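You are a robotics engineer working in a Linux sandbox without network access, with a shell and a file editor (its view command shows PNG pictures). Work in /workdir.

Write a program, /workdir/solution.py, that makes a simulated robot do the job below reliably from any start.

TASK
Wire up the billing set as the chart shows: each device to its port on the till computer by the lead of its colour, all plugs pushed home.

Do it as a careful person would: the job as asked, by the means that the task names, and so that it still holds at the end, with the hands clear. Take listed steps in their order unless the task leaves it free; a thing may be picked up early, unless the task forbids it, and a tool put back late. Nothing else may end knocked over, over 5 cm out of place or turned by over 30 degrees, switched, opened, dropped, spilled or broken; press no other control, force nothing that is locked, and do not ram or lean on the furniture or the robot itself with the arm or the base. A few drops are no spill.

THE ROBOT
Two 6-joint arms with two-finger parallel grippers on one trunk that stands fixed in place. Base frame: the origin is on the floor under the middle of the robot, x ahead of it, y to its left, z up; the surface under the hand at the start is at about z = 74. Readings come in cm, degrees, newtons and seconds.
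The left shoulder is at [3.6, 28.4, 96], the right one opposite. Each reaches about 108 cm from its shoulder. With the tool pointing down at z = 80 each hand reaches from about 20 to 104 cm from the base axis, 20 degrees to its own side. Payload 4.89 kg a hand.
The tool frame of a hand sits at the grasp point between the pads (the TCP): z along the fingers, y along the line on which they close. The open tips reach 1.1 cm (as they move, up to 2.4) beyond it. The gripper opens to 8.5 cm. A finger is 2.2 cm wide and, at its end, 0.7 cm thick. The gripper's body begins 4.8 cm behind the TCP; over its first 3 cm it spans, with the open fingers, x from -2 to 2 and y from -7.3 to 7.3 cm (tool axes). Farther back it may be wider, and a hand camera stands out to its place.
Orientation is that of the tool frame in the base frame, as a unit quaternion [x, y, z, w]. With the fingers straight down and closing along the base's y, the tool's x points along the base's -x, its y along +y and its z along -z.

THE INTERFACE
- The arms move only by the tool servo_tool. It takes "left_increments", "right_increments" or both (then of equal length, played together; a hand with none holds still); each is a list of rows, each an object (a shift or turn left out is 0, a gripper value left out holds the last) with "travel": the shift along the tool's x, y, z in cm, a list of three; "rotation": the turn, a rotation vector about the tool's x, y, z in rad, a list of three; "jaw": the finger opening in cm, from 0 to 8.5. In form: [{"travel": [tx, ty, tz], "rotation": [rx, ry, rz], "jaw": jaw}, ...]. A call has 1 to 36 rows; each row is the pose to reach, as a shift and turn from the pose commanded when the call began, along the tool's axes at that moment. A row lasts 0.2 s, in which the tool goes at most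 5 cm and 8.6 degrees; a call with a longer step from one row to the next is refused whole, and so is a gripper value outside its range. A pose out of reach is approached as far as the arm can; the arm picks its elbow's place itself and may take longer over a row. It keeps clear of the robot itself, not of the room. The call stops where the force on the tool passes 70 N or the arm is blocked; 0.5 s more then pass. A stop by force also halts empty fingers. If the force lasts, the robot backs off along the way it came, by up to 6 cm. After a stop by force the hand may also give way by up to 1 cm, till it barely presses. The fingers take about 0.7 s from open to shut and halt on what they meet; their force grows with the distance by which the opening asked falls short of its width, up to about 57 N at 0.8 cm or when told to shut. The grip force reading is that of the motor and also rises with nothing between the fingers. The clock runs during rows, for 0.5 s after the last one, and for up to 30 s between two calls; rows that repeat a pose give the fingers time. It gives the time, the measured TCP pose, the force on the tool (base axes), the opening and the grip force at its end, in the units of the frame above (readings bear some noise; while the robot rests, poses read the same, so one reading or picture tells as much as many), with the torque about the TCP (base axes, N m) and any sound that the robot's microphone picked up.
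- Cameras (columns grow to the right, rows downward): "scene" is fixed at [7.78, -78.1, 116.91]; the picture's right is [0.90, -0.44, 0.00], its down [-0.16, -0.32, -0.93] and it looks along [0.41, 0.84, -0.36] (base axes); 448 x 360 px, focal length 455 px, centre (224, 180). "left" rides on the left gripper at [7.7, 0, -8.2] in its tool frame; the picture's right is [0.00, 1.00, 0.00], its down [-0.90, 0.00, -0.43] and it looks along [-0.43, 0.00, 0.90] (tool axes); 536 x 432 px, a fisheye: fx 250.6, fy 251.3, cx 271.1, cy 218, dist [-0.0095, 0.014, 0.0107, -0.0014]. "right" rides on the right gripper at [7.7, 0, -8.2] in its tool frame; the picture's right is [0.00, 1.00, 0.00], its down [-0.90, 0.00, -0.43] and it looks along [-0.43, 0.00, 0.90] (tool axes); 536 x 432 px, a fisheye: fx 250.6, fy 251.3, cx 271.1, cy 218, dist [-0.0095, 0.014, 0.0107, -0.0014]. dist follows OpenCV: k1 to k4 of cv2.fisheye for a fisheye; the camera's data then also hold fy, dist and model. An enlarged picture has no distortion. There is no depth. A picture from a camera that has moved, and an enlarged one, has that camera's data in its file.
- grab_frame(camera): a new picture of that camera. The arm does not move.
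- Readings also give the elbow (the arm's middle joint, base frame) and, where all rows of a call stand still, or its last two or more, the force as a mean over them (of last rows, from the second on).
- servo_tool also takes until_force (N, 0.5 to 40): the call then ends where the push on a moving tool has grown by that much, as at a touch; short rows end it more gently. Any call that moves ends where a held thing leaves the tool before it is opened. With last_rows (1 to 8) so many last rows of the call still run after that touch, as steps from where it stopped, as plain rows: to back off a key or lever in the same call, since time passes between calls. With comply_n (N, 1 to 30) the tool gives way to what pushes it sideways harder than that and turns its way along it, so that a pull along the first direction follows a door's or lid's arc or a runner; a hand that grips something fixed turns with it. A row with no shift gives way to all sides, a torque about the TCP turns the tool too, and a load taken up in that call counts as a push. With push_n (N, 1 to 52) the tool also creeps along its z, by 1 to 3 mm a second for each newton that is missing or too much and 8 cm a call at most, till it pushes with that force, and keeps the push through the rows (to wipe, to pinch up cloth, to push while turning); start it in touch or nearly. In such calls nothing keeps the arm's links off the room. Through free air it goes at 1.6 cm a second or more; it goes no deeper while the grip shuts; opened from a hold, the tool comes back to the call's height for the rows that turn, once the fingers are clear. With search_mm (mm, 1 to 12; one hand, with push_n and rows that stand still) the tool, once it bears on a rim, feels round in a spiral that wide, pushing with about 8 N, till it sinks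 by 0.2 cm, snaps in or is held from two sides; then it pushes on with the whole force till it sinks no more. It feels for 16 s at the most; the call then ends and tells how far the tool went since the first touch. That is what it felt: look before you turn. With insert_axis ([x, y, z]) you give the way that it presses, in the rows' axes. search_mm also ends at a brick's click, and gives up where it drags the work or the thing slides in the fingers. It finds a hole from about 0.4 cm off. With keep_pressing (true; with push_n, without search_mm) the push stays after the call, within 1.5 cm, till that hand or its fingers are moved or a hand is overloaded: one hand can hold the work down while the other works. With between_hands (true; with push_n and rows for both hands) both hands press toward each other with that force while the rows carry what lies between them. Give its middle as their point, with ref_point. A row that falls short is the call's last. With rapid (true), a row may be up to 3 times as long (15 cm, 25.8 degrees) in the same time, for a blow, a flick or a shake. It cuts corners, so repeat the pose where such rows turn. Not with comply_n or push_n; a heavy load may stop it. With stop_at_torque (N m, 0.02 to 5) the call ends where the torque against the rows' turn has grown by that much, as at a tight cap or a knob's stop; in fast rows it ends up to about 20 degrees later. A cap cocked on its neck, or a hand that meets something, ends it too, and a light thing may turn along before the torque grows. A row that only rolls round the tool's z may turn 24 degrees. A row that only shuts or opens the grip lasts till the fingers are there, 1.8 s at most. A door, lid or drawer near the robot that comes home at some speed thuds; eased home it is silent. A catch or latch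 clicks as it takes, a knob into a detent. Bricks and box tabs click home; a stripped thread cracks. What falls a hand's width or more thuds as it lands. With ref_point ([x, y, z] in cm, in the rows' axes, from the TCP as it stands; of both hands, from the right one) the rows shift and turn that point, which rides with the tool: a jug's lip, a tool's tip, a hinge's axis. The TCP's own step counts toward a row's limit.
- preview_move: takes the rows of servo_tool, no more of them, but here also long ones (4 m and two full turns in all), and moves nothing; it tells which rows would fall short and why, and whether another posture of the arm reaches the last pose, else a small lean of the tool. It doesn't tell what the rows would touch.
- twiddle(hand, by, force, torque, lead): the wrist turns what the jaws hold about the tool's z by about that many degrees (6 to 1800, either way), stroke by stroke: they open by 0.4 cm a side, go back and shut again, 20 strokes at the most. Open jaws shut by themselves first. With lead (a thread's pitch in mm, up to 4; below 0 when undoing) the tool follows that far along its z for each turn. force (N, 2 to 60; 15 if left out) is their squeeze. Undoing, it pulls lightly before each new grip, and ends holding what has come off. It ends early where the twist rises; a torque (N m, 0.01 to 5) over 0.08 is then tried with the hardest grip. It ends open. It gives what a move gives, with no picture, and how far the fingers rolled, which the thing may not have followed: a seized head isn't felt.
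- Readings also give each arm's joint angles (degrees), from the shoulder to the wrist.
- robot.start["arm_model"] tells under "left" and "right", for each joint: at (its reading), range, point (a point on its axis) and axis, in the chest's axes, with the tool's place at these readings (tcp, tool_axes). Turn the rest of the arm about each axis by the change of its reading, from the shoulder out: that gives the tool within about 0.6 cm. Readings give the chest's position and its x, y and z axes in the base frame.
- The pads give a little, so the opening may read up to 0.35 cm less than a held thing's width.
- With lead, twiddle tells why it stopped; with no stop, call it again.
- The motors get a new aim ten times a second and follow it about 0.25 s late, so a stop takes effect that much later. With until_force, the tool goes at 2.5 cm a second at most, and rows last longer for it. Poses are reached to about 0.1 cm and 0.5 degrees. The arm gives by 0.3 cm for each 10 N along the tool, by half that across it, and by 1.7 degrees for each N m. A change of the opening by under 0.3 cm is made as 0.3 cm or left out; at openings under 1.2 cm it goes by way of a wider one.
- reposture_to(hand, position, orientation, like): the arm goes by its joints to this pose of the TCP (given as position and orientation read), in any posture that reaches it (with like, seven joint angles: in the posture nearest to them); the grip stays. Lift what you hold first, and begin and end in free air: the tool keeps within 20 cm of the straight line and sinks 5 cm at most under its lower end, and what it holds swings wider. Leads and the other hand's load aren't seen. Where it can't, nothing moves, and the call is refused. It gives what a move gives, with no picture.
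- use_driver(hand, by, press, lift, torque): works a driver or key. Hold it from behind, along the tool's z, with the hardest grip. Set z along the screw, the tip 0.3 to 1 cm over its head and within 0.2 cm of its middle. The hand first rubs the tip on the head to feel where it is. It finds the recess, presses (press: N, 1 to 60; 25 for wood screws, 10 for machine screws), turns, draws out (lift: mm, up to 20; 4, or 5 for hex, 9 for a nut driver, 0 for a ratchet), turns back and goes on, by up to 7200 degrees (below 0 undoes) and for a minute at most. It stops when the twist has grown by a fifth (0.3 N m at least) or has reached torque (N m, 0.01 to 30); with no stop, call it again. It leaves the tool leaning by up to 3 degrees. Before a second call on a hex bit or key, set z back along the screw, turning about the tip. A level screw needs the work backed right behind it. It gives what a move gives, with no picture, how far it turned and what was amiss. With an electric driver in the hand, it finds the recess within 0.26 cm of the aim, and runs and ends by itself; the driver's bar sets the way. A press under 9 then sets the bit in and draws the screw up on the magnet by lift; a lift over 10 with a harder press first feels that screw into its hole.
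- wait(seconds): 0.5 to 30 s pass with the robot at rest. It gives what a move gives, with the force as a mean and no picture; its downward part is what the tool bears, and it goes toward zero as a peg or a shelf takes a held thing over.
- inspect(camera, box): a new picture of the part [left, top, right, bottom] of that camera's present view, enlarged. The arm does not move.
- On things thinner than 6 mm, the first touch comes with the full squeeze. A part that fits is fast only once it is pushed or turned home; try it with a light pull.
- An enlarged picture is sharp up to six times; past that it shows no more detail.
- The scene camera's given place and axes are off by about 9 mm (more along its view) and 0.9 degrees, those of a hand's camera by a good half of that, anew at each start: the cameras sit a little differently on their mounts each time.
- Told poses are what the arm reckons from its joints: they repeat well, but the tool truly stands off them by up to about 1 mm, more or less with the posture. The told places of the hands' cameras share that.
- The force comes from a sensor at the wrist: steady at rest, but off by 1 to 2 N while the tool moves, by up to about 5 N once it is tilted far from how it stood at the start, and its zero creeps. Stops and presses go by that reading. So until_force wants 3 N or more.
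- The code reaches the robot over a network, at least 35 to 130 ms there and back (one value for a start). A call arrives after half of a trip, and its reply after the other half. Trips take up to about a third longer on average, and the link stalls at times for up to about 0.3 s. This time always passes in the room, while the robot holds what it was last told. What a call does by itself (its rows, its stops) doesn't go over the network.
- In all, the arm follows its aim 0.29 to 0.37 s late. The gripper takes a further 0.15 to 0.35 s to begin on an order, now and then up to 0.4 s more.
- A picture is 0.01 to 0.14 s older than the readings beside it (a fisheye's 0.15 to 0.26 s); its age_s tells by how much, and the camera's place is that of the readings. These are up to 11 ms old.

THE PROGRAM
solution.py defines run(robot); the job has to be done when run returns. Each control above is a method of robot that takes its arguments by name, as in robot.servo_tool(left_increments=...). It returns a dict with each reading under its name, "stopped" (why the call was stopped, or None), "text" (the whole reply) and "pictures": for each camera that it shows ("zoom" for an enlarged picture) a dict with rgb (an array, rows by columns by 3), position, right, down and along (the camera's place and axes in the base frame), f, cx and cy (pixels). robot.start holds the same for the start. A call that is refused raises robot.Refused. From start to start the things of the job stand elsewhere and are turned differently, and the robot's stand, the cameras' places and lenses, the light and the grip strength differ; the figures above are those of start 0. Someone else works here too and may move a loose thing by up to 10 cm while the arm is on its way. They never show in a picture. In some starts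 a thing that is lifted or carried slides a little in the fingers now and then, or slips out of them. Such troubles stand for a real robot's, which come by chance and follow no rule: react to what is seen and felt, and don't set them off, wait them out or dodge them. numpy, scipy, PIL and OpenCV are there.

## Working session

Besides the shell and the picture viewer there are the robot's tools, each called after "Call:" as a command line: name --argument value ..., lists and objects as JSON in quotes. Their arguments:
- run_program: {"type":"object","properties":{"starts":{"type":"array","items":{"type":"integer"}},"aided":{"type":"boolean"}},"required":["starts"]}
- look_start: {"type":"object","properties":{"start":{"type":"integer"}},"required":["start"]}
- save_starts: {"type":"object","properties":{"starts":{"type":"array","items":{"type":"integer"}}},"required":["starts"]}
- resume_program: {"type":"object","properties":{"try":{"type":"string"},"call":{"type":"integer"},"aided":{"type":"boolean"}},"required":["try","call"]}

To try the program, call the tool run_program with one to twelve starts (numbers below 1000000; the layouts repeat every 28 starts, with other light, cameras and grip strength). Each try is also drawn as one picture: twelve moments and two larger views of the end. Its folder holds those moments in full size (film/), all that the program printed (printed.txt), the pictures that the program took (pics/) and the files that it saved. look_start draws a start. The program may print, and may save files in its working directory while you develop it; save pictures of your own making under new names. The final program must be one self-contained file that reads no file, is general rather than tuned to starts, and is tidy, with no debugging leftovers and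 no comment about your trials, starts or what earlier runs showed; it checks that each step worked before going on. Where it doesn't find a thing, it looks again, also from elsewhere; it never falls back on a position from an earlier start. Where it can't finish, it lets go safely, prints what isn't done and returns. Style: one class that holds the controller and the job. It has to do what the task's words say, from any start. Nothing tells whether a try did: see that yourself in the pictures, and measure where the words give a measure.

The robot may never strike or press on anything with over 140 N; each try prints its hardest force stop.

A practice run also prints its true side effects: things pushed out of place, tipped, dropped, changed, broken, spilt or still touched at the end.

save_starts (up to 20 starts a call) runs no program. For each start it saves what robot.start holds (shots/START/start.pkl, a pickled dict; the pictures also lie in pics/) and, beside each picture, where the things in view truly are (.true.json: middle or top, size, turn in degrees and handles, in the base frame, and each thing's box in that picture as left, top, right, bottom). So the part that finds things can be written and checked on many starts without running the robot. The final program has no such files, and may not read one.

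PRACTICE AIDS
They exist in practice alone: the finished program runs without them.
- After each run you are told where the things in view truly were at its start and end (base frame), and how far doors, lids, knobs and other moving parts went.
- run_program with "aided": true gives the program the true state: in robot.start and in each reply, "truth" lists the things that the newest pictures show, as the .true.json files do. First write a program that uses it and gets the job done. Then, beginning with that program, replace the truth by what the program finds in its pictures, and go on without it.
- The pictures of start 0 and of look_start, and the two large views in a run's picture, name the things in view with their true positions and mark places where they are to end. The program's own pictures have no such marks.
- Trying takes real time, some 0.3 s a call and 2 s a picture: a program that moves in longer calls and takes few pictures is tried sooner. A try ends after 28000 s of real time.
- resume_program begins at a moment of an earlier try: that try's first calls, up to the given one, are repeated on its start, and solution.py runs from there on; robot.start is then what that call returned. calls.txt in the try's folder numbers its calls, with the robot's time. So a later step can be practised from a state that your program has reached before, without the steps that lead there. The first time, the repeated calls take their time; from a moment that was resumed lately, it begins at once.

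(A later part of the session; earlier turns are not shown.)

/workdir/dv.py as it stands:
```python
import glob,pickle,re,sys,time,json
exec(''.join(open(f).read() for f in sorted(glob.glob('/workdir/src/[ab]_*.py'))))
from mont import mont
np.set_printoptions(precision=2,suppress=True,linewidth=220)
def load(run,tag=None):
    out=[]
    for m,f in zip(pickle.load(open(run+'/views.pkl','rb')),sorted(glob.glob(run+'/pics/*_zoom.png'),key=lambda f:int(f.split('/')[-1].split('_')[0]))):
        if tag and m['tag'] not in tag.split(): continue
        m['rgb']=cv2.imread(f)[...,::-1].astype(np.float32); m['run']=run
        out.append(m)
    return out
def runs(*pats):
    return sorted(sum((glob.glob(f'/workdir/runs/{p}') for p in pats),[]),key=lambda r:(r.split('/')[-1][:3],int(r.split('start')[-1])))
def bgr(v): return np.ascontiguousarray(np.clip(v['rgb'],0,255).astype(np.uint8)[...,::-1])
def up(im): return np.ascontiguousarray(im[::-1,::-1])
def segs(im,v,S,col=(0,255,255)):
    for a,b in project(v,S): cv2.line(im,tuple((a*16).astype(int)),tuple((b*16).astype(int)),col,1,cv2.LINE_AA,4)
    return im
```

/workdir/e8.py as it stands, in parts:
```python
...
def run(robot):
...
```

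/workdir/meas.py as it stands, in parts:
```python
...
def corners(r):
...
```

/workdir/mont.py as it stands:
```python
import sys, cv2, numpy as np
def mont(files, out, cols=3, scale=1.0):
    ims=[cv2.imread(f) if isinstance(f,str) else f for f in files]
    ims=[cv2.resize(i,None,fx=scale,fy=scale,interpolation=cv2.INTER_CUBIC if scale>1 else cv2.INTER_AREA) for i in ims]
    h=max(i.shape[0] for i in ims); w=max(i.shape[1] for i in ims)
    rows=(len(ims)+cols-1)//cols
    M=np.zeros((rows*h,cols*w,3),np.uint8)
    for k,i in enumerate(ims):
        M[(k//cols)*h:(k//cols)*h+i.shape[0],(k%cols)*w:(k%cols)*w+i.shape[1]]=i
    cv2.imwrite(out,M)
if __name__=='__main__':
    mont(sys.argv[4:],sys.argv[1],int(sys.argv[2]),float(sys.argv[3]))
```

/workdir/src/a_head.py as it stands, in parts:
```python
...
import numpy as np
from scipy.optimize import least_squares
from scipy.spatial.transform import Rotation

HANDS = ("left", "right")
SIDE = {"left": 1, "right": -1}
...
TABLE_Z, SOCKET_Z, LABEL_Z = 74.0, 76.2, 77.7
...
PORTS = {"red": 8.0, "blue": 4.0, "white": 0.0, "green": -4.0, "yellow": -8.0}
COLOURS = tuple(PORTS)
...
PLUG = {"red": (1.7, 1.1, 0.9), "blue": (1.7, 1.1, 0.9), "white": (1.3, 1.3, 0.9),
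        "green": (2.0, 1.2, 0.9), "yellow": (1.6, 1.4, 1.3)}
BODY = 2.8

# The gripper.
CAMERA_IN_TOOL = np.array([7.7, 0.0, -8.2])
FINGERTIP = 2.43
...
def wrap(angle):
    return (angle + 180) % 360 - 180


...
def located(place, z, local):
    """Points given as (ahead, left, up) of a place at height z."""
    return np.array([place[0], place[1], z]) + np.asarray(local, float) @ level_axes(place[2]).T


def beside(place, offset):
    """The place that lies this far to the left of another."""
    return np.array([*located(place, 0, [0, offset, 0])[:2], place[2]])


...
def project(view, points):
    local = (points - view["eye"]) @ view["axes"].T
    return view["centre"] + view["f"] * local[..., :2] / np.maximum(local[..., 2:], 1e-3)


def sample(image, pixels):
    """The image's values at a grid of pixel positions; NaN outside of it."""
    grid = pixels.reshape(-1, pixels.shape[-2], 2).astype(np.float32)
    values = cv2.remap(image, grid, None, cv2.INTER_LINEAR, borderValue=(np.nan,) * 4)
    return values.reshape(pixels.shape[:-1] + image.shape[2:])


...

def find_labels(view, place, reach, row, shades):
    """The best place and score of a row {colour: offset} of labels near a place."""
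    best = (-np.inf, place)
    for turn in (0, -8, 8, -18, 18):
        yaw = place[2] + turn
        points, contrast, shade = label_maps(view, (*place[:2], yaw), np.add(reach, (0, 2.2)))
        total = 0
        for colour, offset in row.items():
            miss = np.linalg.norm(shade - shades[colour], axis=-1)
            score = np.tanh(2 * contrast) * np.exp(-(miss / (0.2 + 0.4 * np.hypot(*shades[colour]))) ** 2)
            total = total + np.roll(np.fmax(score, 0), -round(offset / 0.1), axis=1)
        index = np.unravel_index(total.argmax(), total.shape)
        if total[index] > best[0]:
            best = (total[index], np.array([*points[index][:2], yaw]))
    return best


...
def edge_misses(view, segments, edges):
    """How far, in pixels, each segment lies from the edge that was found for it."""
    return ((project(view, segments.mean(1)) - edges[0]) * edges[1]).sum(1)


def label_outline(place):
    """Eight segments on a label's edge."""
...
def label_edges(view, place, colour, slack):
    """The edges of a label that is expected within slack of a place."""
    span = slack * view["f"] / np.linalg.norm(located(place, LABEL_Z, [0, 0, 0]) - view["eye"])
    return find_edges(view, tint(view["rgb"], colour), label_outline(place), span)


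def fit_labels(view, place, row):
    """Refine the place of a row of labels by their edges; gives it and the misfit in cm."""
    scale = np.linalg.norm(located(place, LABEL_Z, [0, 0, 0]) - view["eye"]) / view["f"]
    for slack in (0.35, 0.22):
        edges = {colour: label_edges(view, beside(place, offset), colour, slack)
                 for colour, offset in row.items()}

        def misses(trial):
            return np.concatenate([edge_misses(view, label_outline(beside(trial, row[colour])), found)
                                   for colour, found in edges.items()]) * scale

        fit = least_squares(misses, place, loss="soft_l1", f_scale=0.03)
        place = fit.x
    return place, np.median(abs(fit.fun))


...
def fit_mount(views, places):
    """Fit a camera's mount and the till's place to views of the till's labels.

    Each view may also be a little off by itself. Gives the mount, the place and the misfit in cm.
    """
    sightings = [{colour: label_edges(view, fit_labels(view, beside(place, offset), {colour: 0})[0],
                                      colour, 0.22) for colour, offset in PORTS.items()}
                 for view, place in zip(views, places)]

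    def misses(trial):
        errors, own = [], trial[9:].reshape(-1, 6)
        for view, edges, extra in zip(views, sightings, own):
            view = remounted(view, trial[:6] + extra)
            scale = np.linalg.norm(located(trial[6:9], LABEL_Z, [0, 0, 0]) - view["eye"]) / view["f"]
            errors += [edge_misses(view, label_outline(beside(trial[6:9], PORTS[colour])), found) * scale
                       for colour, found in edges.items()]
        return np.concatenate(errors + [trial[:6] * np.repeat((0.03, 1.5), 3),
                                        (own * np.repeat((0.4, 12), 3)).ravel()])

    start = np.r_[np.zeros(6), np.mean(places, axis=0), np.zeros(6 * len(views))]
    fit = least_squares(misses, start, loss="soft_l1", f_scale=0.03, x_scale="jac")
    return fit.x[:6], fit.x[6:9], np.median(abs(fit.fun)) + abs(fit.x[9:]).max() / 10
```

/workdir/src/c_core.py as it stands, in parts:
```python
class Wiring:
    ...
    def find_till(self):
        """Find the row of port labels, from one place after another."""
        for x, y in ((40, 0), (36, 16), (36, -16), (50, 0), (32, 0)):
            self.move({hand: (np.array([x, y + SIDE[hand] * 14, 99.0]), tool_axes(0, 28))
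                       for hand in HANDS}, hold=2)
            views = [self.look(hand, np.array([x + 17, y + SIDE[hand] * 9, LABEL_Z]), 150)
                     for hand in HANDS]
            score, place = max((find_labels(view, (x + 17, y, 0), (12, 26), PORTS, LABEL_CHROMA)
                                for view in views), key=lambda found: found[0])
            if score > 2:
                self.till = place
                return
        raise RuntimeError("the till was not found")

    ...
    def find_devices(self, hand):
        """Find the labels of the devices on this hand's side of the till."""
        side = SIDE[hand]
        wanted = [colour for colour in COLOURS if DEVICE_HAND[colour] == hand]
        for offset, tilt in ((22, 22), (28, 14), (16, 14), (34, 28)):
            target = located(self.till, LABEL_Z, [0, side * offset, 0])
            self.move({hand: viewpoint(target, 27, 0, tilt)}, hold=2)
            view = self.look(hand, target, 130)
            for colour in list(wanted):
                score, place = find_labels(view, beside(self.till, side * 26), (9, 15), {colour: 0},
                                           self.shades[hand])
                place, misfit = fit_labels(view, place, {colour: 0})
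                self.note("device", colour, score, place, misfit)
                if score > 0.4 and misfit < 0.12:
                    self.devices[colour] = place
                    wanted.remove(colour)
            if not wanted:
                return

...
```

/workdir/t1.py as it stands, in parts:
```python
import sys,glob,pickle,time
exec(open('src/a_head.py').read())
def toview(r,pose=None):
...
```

View /workdir/view/a.png

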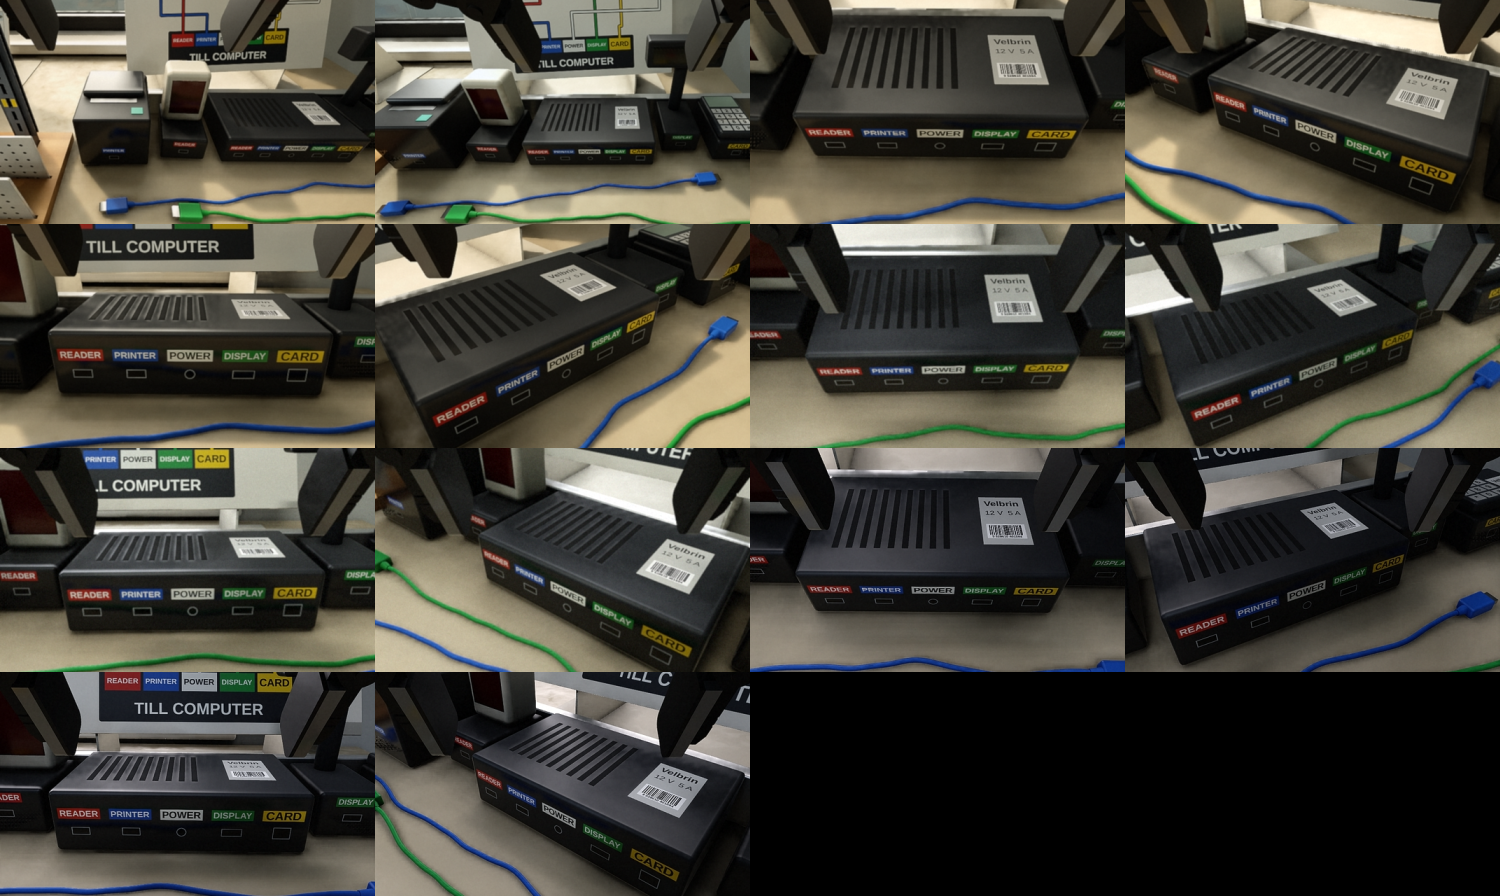

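```bash
cd /workdir; python3 - <<'E'
s=open('src/a_head.py').read()
s=s.replace('''def find_labels(view, place, reach, row, shades):
    """The best place and score of a row {colour: offset} of labels near a place."""
    best = (-np.inf, place)
    for turn in (0, -8, 8, -18, 18):''','''def find_labels(view, place, reach, row, shades, turns=(0, -8, 8, -18, 18)):
    """The best score and place of a row {colour: offset} of labels near a place."""
    best = (-np.inf, place)
    for turn in turns:''')
s=s.replace('''            total = total + np.roll(np.fmax(score, 0), -round(offset / 0.1), axis=1)
''','''            score = np.fmax(score, 0)
            give = np.ones((2 * round(abs(offset) / 3) + 1, 2 * round(abs(offset)) + 1), np.uint8)
            score = 0.8 * cv2.dilate(score, give) + 0.2 * score
            total = total + np.roll(score, -round(offset / 0.1), axis=1)
''')
s=s.replace('''def fit_labels(view, place, row):
    """Refine the place of a row of labels by their edges; gives it and the misfit in cm."""
    scale = np.linalg.norm(located(place, LABEL_Z, [0, 0, 0]) - view["eye"]) / view["f"]
    for slack in (0.35, 0.22):
        edges = {colour: label_edges(view, beside(place, offset), colour, slack)
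                 for colour, offset in row.items()}

        def misses(trial):
            return np.concatenate([edge_misses(view, label_outline(beside(trial, row[colour])), found)
                                   for colour, found in edges.items()]) * scale

        fit = least_squares(misses, place, loss="soft_l1", f_scale=0.03)
        place = fit.x
    return place, np.median(abs(fit.fun))
''','''def fit_label(view, place, colour):
    """Refine a label's place by its edges; gives the place and the misfit in cm."""
    scale = np.linalg.norm(located(place, LABEL_Z, [0, 0, 0]) - view["eye"]) / view["f"]
    for slack in (0.35, 0.22):
        edges = label_edges(view, place, colour, slack)
        fit = least_squares(lambda trial: edge_misses(view, label_outline(trial), edges) * scale,
                            place, loss="soft_l1", f_scale=0.03)
        place = fit.x
    return place, np.median(abs(fit.fun))
''')
s=s.replace('''    sightings = [{colour: label_edges(view, fit_labels(view, beside(place, offset), {colour: 0})[0],
                                      colour, 0.22) for colour, offset in PORTS.items()}
                 for view, place in zip(views, places)]
''','''    sightings = [{} for _ in views]
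    for (view, place, edges), colour in itertools.product(zip(views, places, sightings), COLOURS):
        score, label = find_labels(view, beside(place, PORTS[colour]), (2.5, 1.5), {colour: 0},
                                   LABEL_CHROMA, turns=(0,))
        if score > 0.15:
            edges[colour] = label_edges(view, fit_label(view, label, colour)[0], colour, 0.25)
''')
s=s.replace('''trial[:6] * np.repeat((0.03, 1.5), 3)''','''trial[:6] * np.repeat((0.01, 1.0), 3)''')
open('src/a_head.py','w').write(s)
s=open('src/c_core.py').read()
s=s.replace("fit_labels(view, place, {colour: 0})","fit_label(view, place, colour)").replace("if score > 2:\n                    views","if score > 1.5:\n                    views")
open('src/c_core.py','w').write(s)
E
python3 - <<'E'
from dv import *
for r in runs('012*'):
    A=load(r,'calibrate')
    for h in HANDS:
        V=[v for v in A if v['hand']==h][:4]
        if not V: continue
        t=time.time()
        F=[find_labels(v,v['till'],(4,14),PORTS,LABEL_CHROMA) for v in V]
        m,p,e=fit_mount(V,[f[1] for f in F])
        print(r[-7:],h[0],np.array([f[0] for f in F]),m[:3],np.degrees(m[3:]),p,round(e,3),round(time.time()-t,1))
E
```

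```text
_start2 l [4.43 4.61 4.69 4.57] [ 0.28  0.19 -0.34] [-0.23  0.35  0.2 ] [56.41  5.24 -0.12] 0.009 1.3
_start2 r [4.07 4.16 4.18 4.05] [-0.33 -0.1   0.94] [-0.06  0.19  0.06] [56.5   5.19 -0.14] 0.007 1.3
_start3 l [3.16 3.47 3.79 3.32] [0.51 0.67 0.03] [-0.29 -0.67 -0.19] [51.42 -4.76 -0.01] 0.011 1.1
_start3 r [4.78 4.82 4.46 4.66] [ 0.77  0.29 -0.15] [0.09 0.27 0.48] [51.5  -4.68 -0.12] 0.008 1.3
_start4 l [4.09 4.51 4.29 4.32] [-0.67  0.09 -0.62] [-0.22  0.98  0.23] [56.49  5.19 -0.07] 0.013 1.2
_start4 r [4.45 4.66 4.63 4.6 ] [-0.07 -0.21 -0.46] [-0.34  0.18  0.47] [56.48  5.14 -0.09] 0.01 1.1
_start5 l [4.5  4.56 4.53 4.51] [-1.6   0.16  0.43] [-0.19  1.13 -0.18] [51.45 -9.83 -0.18] 0.014 1.4
_start5 r [4.28 4.64 4.59 4.27] [ 0.45  0.51 -0.56] [-0.26 -0.68 -0.31] [51.51 -9.83 -0.07] 0.011 1.3
_start8 l [4.12 4.14 4.28 4.15] [-0.09  0.1   0.4 ] [-0.28 -0.28  0.41] [56.39 -4.85 -0.03] 0.009 1.1
_start8 r [4.45 4.34 4.3  4.22] [ 0.02  0.25 -0.01] [-0.47  0.09 -0.13] [56.4  -4.78  0.09] 0.01 1.1
start10 l [4.62 4.69 4.75 4.65] [-0.02  0.43  0.27] [ 0.49 -0.39  0.03] [51.49 10.16 -0.06] 0.008 1.0
start10 r [4.59 4.73 4.75 4.67] [-0.04  0.09 -0.17] [-0.25  0.06 -0.11] [51.49 10.26 -0.01] 0.009 1.1
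start11 l [4.33 4.59 4.5  4.56] [ 0.58 -0.09 -0.77] [-0.22  0.02  0.09] [61.3  10.13 -0.1 ] 0.009 1.2
start11 r [4.42 4.62 4.57 4.58] [ 0.57 -0.16 -0.5 ] [ 0.56 -0.59 -0.22] [61.37 10.27 -0.08] 0.008 1.1
start13 l [4.16 4.37 4.72 4.21] [ 0.52  0.17 -0.92] [-0.04 -0.12  0.1 ] [61.45  5.23  0.01] 0.009 1.3
start13 r [4.4  4.52 4.7  4.42] [ 0.51  0.32 -0.26] [-0.14 -0.44 -0.27] [61.47  5.11  0.01] 0.009 1.1
start15 l [3.85 4.34 4.69 4.12] [ 0.91  0.5  -1.4 ] [-0.21  0.13  0.13] [61.42 -4.87 -0.1 ] 0.008 1.4
start15 r [3.91 4.03 4.33 4.11] [ 0.18 -0.14 -1.23] [ 0.34  0.45 -0.41] [61.49 -4.72 -0.1 ] 0.011 1.1
start19 l [3.38 3.52 3.22 3.44] [0.19 0.33 0.67] [-0.07  0.21 -0.51] [51.42 -9.82 -0.09] 0.007 1.4
start22 l [4.33 4.69 4.8  4.53] [ 0.65 -0.91 -0.65] [-0.32  0.22 -0.03] [61.42 -4.79  0.14] 0.009 1.3
start22 r [4.22 4.01 4.41 4.22] [-0.39 -0.14 -0.26] [0.33 0.64 0.25] [61.33 -4.82  0.04] 0.014 1.1
start24 l [4.18 4.12 4.62 4.24] [-0.06  0.4  -0.29] [-0.35  0.1  -0.62] [55.7 10.3  0.9] 0.01 1.1
start24 r [3.35 3.53 4.02 3.27] [ 0.62  0.47 -1.29] [-0.15 -0.51  0.3 ] [55.61 10.29  0.84] 0.009 1.3
```

```bash
cd /workdir; python3 - <<'E'
from dv import *
ims=[]
for r in runs('012*'):
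    V=load(r,'survey')
    if not V: continue
    t=V[0]['till']
    X,Y=np.meshgrid(t[0]+4-np.arange(350)*.1,t[1]+38-np.arange(780)*.1,indexing='ij')
    P=np.stack([X,Y,0*X+74.6],-1)
    a,b=[sample(v['rgb'],project(v,P)) for v in V]
    im=np.where((Y>t[1]-3)[...,None],a,b)
    im=np.nan_to_num(im).astype(np.uint8)[...,::-1].copy(); cv2.putText(im,r[-7:],(5,20),0,.6,(0,255,255),1); ims.append(im)
mont(ims,'view/a.png',2,.9)
E
```

```text
(no output)
```

View /workdir/view/a.png

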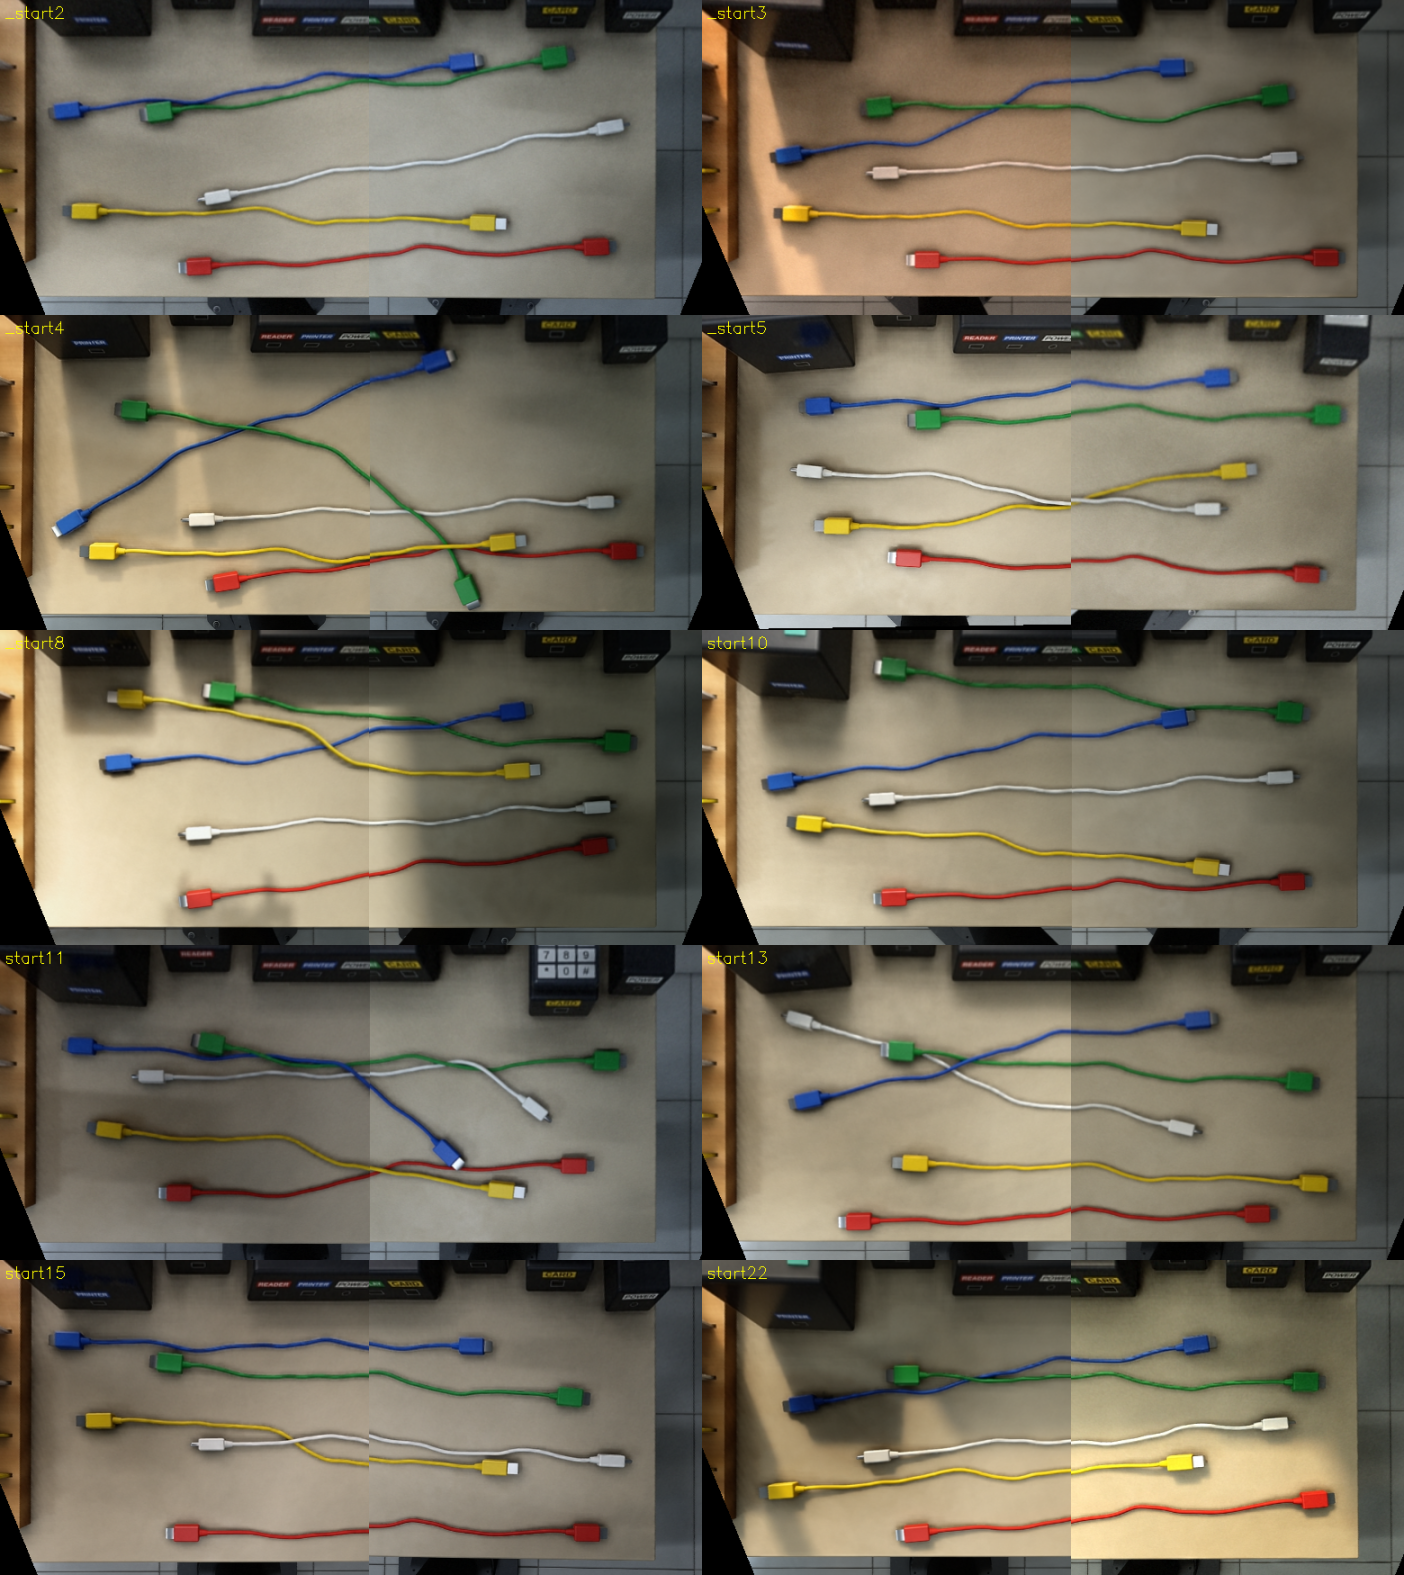

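```bash
cd /workdir; cat >> dv.py <<'E'
def start_truth(run):
    s=int(run.split('start')[-1])%28
    return [t for t in json.load(open(f'/workdir/shots/{s}/pics/000_scene.true.json'))['things'] if t['name'].endswith('plug')]
E
python3 - <<'E'
from dv import *
D={c:[] for c in COLOURS}
for r in runs('012*'):
    V=load(r,'survey')
    if not V: continue
    t=V[0]['till']
    X,Y=np.meshgrid(t[0]+4-np.arange(350)*.1,t[1]+38-np.arange(780)*.1,indexing='ij')
    P=np.stack([X,Y,0*X+74.6],-1)
    for v in V:
        a=np.nan_to_num(sample(v['rgb'],project(v,P))); bg=cv2.medianBlur(a.astype(np.uint8),61).astype(np.float32)
        d=np.log(a+8)-np.log(bg+8)
        for p in start_truth(r):
            x,y,_=p['centre']
            if (y>t[1]-3)!=(v['hand']=='left'): continue
            i,j=int((X[0,0]-x)*10),int((Y[0,0]-y)*10)
            D[p['name'].split()[0]].append(np.r_[d[i-2:i+3,j-5:j+6].mean((0,1)),bg[i,j]])
for c,a in D.items():
    a=np.array(a); f=np.c_[a[:,:3],a[:,0]-a[:,1],a[:,2]-a[:,1]]
    print(c,len(a),'min',f.min(0),'med',np.median(f,0),'max',f.max(0))
print(np.array(D['white']))
ims=[]
for r in runs('012*'):
    for v in load(r,'hover'): ims.append(up(bgr(v)))
mont(ims,'view/a.png',8,.38)
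E
```

```text
red 20 min [ 0.01 -1.39 -1.3   0.62 -0.02] med [ 0.07 -1.13 -1.07  1.2   0.08] max [ 0.14 -0.56 -0.46  1.47  0.16]
blue 20 min [-1.58 -0.73  0.22 -0.95  0.57] med [-1.19 -0.46  0.31 -0.75  0.77] max [-0.72 -0.1   0.5  -0.49  1.02]
white 20 min [ 0.12  0.2   0.36 -0.09  0.11] med [ 0.3   0.38  0.52 -0.07  0.14] max [ 0.57  0.65  0.9  -0.04  0.25]
green 20 min [-1.64 -0.12 -0.86 -1.52 -0.74] med [-1.11 -0.   -0.51 -1.14 -0.54] max [-0.26  0.39  0.03 -0.41 -0.12]
yellow 20 min [ 0.16  0.15 -1.48 -0.07 -1.73] med [ 0.28  0.22 -0.96  0.07 -1.2 ] max [ 0.46  0.38 -0.53  0.1  -0.75]
[[  0.26   0.33   0.46 146.   141.   126.  ]
 [  0.27   0.34   0.47 116.   115.   106.  ]
 [  0.38   0.45   0.58 141.   114.    88.  ]
 [  0.37   0.46   0.63  90.    84.    70.  ]
 [  0.29   0.36   0.5  180.   161.   128.  ]
 [  0.31   0.39   0.54  93.    90.    76.  ]
 [  0.28   0.36   0.49 155.   146.   125.  ]
 [  0.25   0.32   0.45 149.   142.   123.  ]
 [  0.12   0.2    0.36 214.   200.   166.  ]
 [  0.46   0.55   0.74  60.    61.    48.  ]
 [  0.27   0.34   0.48 172.   159.   131.  ]
 [  0.35   0.42   0.59  92.    89.    74.  ]
 [  0.4    0.48   0.59  87.    82.    76.  ]
 [  0.27   0.34   0.46 136.   134.   124.  ]
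 [  0.42   0.49   0.63 110.   103.    86.  ]
 [  0.25   0.32   0.45 141.   133.   111.  ]
 [  0.33   0.41   0.56 137.   125.   106.  ]
 [  0.29   0.37   0.5  123.   116.   103.  ]
 [  0.57   0.65   0.9  117.   102.    70.  ]
 [  0.46   0.5    0.63 138.   130.   101.  ]]
```

View /workdir/view/a.png

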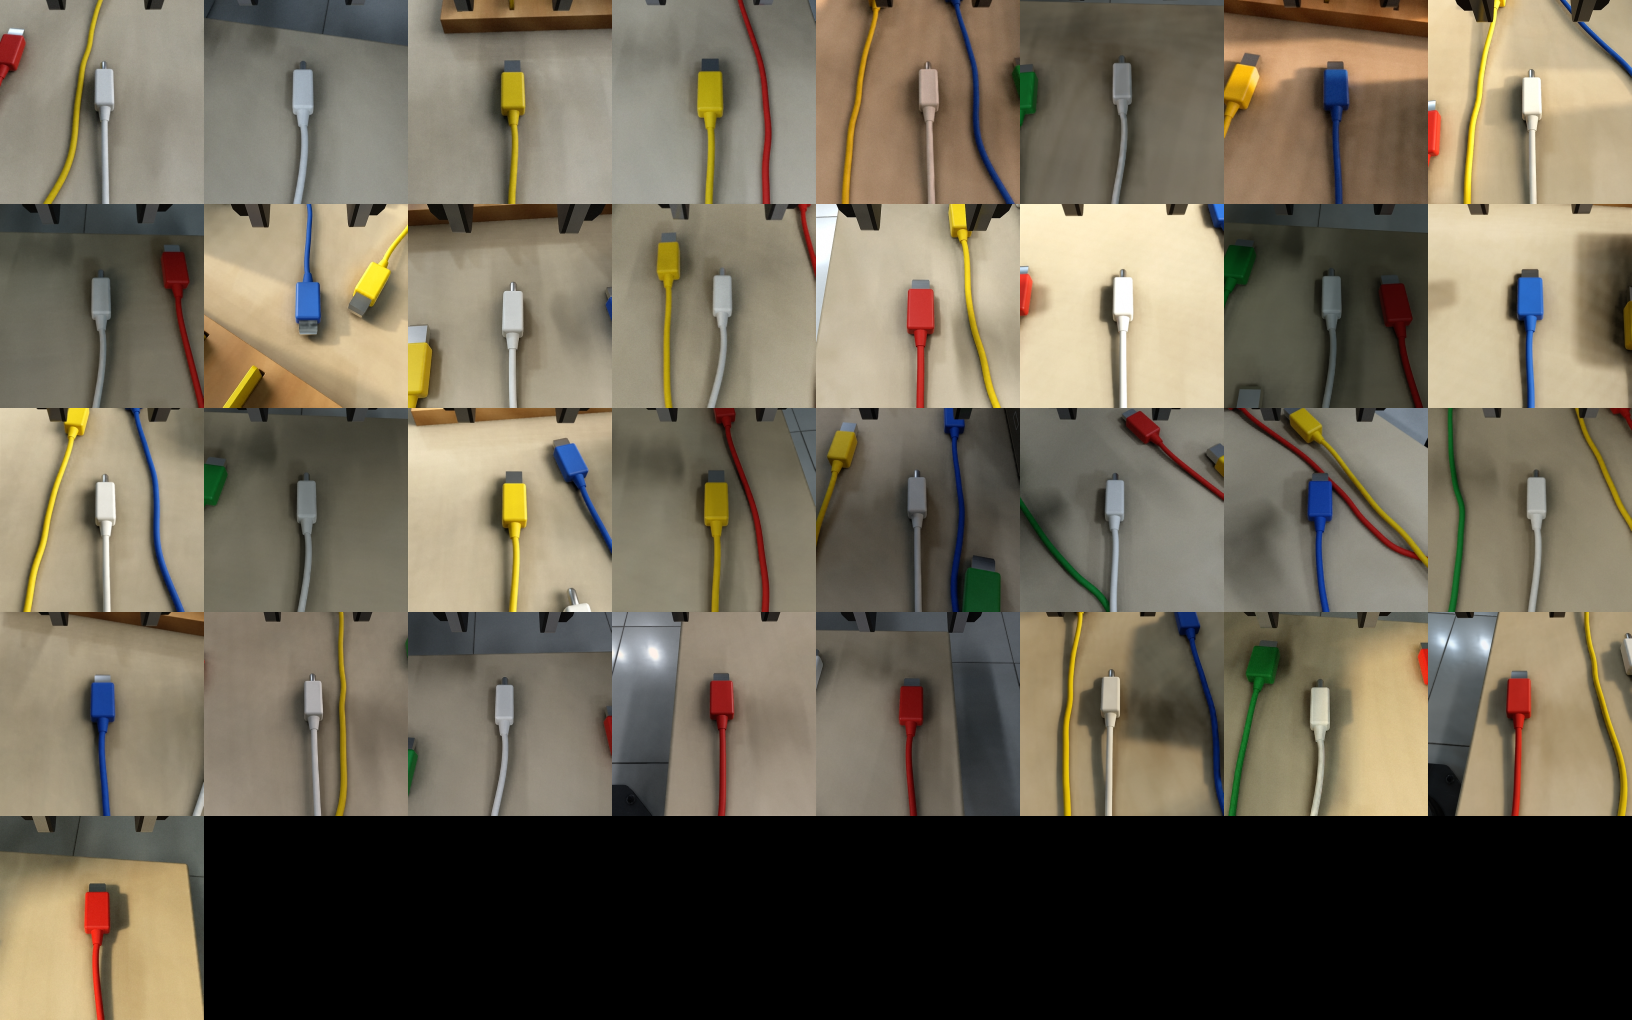

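```bash
cd /workdir; python3 - <<'E'
s=open('src/a_head.py').read()
s=s.replace("from scipy.optimize import least_squares\n","from scipy.optimize import least_squares\nfrom scipy.sparse import coo_matrix\nfrom scipy.sparse.csgraph import dijkstra\n")
s=s.replace("BODY = 2.8\n","BODY = 2.8\nLYING_Z = TABLE_Z + 0.6\nCELL = 0.1\n")
open('src/a_head.py','w').write(s)
E
cat > src/b_table.py <<'E'


def table_grid(low, high):
    """Points at the height of a lying plug, a cell apart, between two corners."""
    x, y = np.meshgrid(np.arange(low[0], high[0], CELL), np.arange(low[1], high[1], CELL), indexing="ij")
    return np.stack([x, y, np.full_like(x, LYING_Z)], axis=-1)


def lead_masks(view, grid):
    """For each colour, how surely (0 to 1) a lead of that colour lies at each grid point."""
    soft = cv2.GaussianBlur(view["rgb"], (0, 0), view["f"] / 600)
    top = sample(soft, project(view, grid))
    unseen = np.isnan(top[..., 0])
    top[unseen] = np.median(soft, axis=(0, 1))
    ground = cv2.medianBlur(top.astype(np.uint8), 61)
    red, green, blue = np.moveaxis(np.log((top + 8) / (ground + 8.0)), -1, 0)
    signs = {"red": [(red - green - 0.15) / 0.35, (red - blue - 0.1) / 0.35],
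             "green": [(green - red - 0.12) / 0.3, (green - blue + 0.1) / 0.2],
             "blue": [(blue - red - 0.3) / 0.45, (blue - green - 0.15) / 0.3],
             "yellow": [(red - blue - 0.3) / 0.35, (green - blue - 0.25) / 0.35],
             "white": [(blue - 0.08) / 0.17, (blue - red - 0.03) / 0.09, (red + 0.12) / 0.12]}
    return {colour: (np.clip(np.min(tests, axis=0), 0, 1) * ~unseen).astype(np.float32)
            for colour, tests in signs.items()}


def on_grid(mask, grid, points):
    """A mask's values at points of the table; 0 off the grid."""
    return np.nan_to_num(sample(mask, ((points[..., :2] - grid[0, 0, :2]) / CELL)[..., ::-1]))


def patch_points(ahead, left):
    return np.array(list(itertools.product(ahead, left, [0.0])))


def plug_scores(mask, grid, places, colour, eye):
    """How well a plug with its cable behind it fits the mask at each of the places."""
    width, thickness, _ = PLUG[colour]
    ahead, left = (np.stack([np.cos(yaw), np.sin(yaw)], axis=-1)
                   for yaw in (np.radians(places[:, 2]), np.radians(places[:, 2] + 90)))
    slant = (places[:, :2] - eye[:2]) / (eye[2] - LYING_Z) * (thickness - 0.3)
    ahead = ahead * (BODY + abs((slant * ahead).sum(1, keepdims=True))) / 2
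    left = left * (width + abs((slant * left).sum(1, keepdims=True))) / 2

    def cover(along, across):
        local = patch_points(along, across)
        points = places[:, None, :2] + local[:, :1] * ahead[:, None] + local[:, 1:2] * left[:, None]
        return on_grid(mask, grid, points).reshape(len(places), len(along), len(across))

    body = cover(np.linspace(-0.88, 0.88, 7), np.linspace(-0.78, 0.78, 4)).mean((1, 2))
    flanks = cover(np.linspace(-0.8, 0.8, 4), (-1.3, 1.3)).mean((1, 2))
    ends = cover((-1.18, 1.18), (-0.8, 0.8)).mean((1, 2))
    cable = cover((-1.4, -1.8, -2.2), (-0.25, 0, 0.25)).max(2).mean(1)
    beyond = cover((1.6, 2.0), (-0.2, 0, 0.2)).mean((1, 2))
    return body - 0.5 * flanks - 0.4 * ends + 0.3 * (cable - beyond)


def find_plugs(mask, grid, colour, eyes):
    """The plugs that a colour's mask shows, as (score, place), the best first."""
    mask = cv2.GaussianBlur(mask, (0, 0), 0.8)
    bulk = cv2.GaussianBlur(mask, (0, 0), 0.55 / CELL)
    peaks = grid[(bulk > 0.42) & (bulk == cv2.dilate(bulk, np.ones((15, 15), np.uint8)))]
    found = []
    for peak in peaks[:25]:
        eye = min(eyes, key=lambda eye: np.linalg.norm(eye - peak))
        place = np.array([*peak[:2], 0.0])
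        for shift, turns in ((0.9, np.arange(0, 360, 12)), (0.3, np.arange(-9, 10, 3)),
                             (0.1, np.arange(-3, 4))):
            shifts = np.linspace(-shift, shift, 7)
            places = place + np.array(list(itertools.product(shifts, shifts, turns)))
            scores = plug_scores(mask, grid, places, colour, eye)
            place = places[scores.argmax()]
        found.append((scores.max(), np.array([*place[:2], wrap(place[2])])))
    plugs = []
    for score, place in sorted(found, key=lambda plug: -plug[0]):
        if score > 0.55 and all(np.linalg.norm(place[:2] - other[:2]) > 1.6 for _, other in plugs):
            plugs.append((score, place))
    return plugs


def trace_cable(masks, grid, colour, start, end):
    """The course of a lead between two points: along its colour, else under other leads."""
    cost = 1 / (0.02 + masks[colour] + 0.15 * np.max(list(masks.values()), axis=0))[::2, ::2]
    points = grid[::2, ::2].reshape(-1, 3)
    index = np.arange(cost.size).reshape(cost.shape)
    pairs = [(index[1:], index[:-1], 1), (index[:, 1:], index[:, :-1], 1),
             (index[1:, 1:], index[:-1, :-1], 1.41), (index[1:, :-1], index[:-1, 1:], 1.41)]
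    a, b, length = (np.concatenate(part) for part in
                    zip(*[(a.ravel(), b.ravel(), np.full(a.size, length)) for a, b, length in pairs]))
    graph = coo_matrix((length * (cost.flat[a] + cost.flat[b]), (a, b)), shape=(cost.size,) * 2)
    first, last = (np.linalg.norm(points[:, :2] - point[:2], axis=1).argmin() for point in (start, end))
    before = dijkstra(graph, directed=False, indices=last, return_predecessors=True)[1]
    course = [first]
    while course[-1] != last:
        course.append(before[course[-1]])
    return points[course]


def covered_by(masks, grid, colour, course):
    """For each other colour, the length of this lead's course that it lies on."""
    own = on_grid(masks[colour], grid, course)
    return {other: 2 * CELL * np.maximum(on_grid(mask, grid, course) - own - 0.2, 0).sum()
            for other, mask in masks.items() if other != colour}
E
cat > t2.py <<'E'
from dv import *
ims=[]
for r in runs('012*'):
    V=load(r,'survey')
    if not V: continue
    t=V[0]['till']; t0=time.time()
    G=table_grid(t[:2]-[31,40],t[:2]+[4,36])
    M=[lead_masks(v,G) for v in V]; left=G[...,1]>t[1]-3
    masks={c:np.where(left,M[0][c],M[1][c]) for c in COLOURS}
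    im=np.zeros(G.shape[:2]+(3,))
    for c,col in zip(COLOURS,[(0,0,255),(255,80,0),(255,255,255),(0,200,0),(0,230,230)]): im+=masks[c][...,None]*col
    im=np.clip(im,0,255).astype(np.uint8)
    o=r[-7:]; T=start_truth(r); E=[]
    for c in COLOURS:
        P=find_plugs(masks[c],G,c,[v['eye'] for v in V])
        o+=f' {c[0]}'+str(np.array([p[0] for p in P]))
        for sc,p in P[:2]:
            tt=min([x for x in T if x['name'].startswith(c)],key=lambda x:np.hypot(*(x['centre'][:2]-p[:2])))
            E.append([*(p[:2]-tt['centre'][:2]),wrap(p[2]-tt['yaw']-90)])
        if len(P)>1:
            C=trace_cable(masks,G,c,P[0][1],P[1][1]); o+=str({k[0]:round(float(x),1) for k,x in covered_by(masks,G,c,C).items() if x>.05} or '')
            q=((C[:,:2]-G[0,0,:2])/CELL).astype(int); im[q[:,0],q[:,1]]=(255,0,255)
    print(o.replace("'",""),abs(np.array(E)).max(0),round(time.time()-t0,1)); ims.append(up(im))
mont(ims,'view/a.png',2,.9)
E
python3 t2.py
```

```text
_start2 r[1.28 1.28 0.58 0.56] b[1.23 1.22] w[1.2  1.19 0.66 0.59] g[1.28 1.26] y[1.26 1.24 0.68 0.56] [0.16 0.5  3.  ] 0.5
_start3 r[1.28 1.27 0.57] b[1.25 1.24]{g: 0.3} w[1.23 1.2  0.64 0.63 0.6 ] g[1.28 1.28] y[1.25 1.22 0.68 0.58] [0.2  0.32 7.  ] 0.5
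_start4 r[1.29 1.28 0.7  0.65 0.59]{y: 1.6} b[1.26 1.22]{g: 0.3} w[1.22 1.21 0.71 0.63 0.61]{g: 0.8} g[1.27 1.19]{y: 0.3} y[1.28 1.19 0.69 0.61 0.6 ] [  0.25   0.28 177.  ] 0.5
_start5 r[1.28 1.27 0.56] b[1.25 1.25 0.73] w[1.19 1.15 0.82] g[1.29 1.27] y[1.27 1.26 0.68]{w: 0.5} [0.29 0.17 4.  ] 0.4
_start8 r[1.28 1.27] b[1.28 1.24]{y: 0.6} w[1.21 1.17 1.05 0.85 0.8  0.79 0.75 0.75 0.71 0.66 0.64 0.64] g[1.28 1.23 0.66]{b: 0.3} y[1.27 1.2  0.68 0.63 0.58] [0.1  0.22 2.  ] 0.5
start10 r[1.28 1.28] b[1.26 1.25] w[1.22 1.2  0.85 0.76 0.66] g[1.28 1.22] y[1.27 1.24 0.68 0.57] [0.22 0.29 2.  ] 0.4
start11 r[1.28 1.28 0.64 0.56]{w: 0.5, y: 0.2} b[1.24 1.23 0.58]{g: 0.8} w[1.21 1.16 0.6  0.59 0.58]{b: 0.5, g: 1.0} g[1.28 1.28]{b: 0.6, w: 0.6} y[1.26 1.25 0.62 0.56] [0.09 0.34 2.  ] 0.5
start13 r[1.28 1.27] b[1.26 1.25] w[1.16 1.15 1.01 0.77 0.62 0.57]{b: 0.3, g: 3.2} g[1.28 1.27]{b: 0.6} y[1.27 1.27 0.64 0.56] [0.21 0.26 3.  ] 0.4
start15 r[1.28 1.28] b[1.23 1.22 0.87] w[1.22 1.18 1.02 0.83 0.72 0.72 0.56] g[1.29 1.28 0.62] y[1.26 1.25 0.63]{w: 0.2} [0.34 0.45 3.  ] 0.5
start22 r[1.28 1.27] b[1.27 1.25]{g: 0.6} w[1.22 1.22 0.97 0.8  0.67] g[1.29 1.28 0.65] y[1.25 1.2  0.67] [0.28 0.34 3.  ] 0.5
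```

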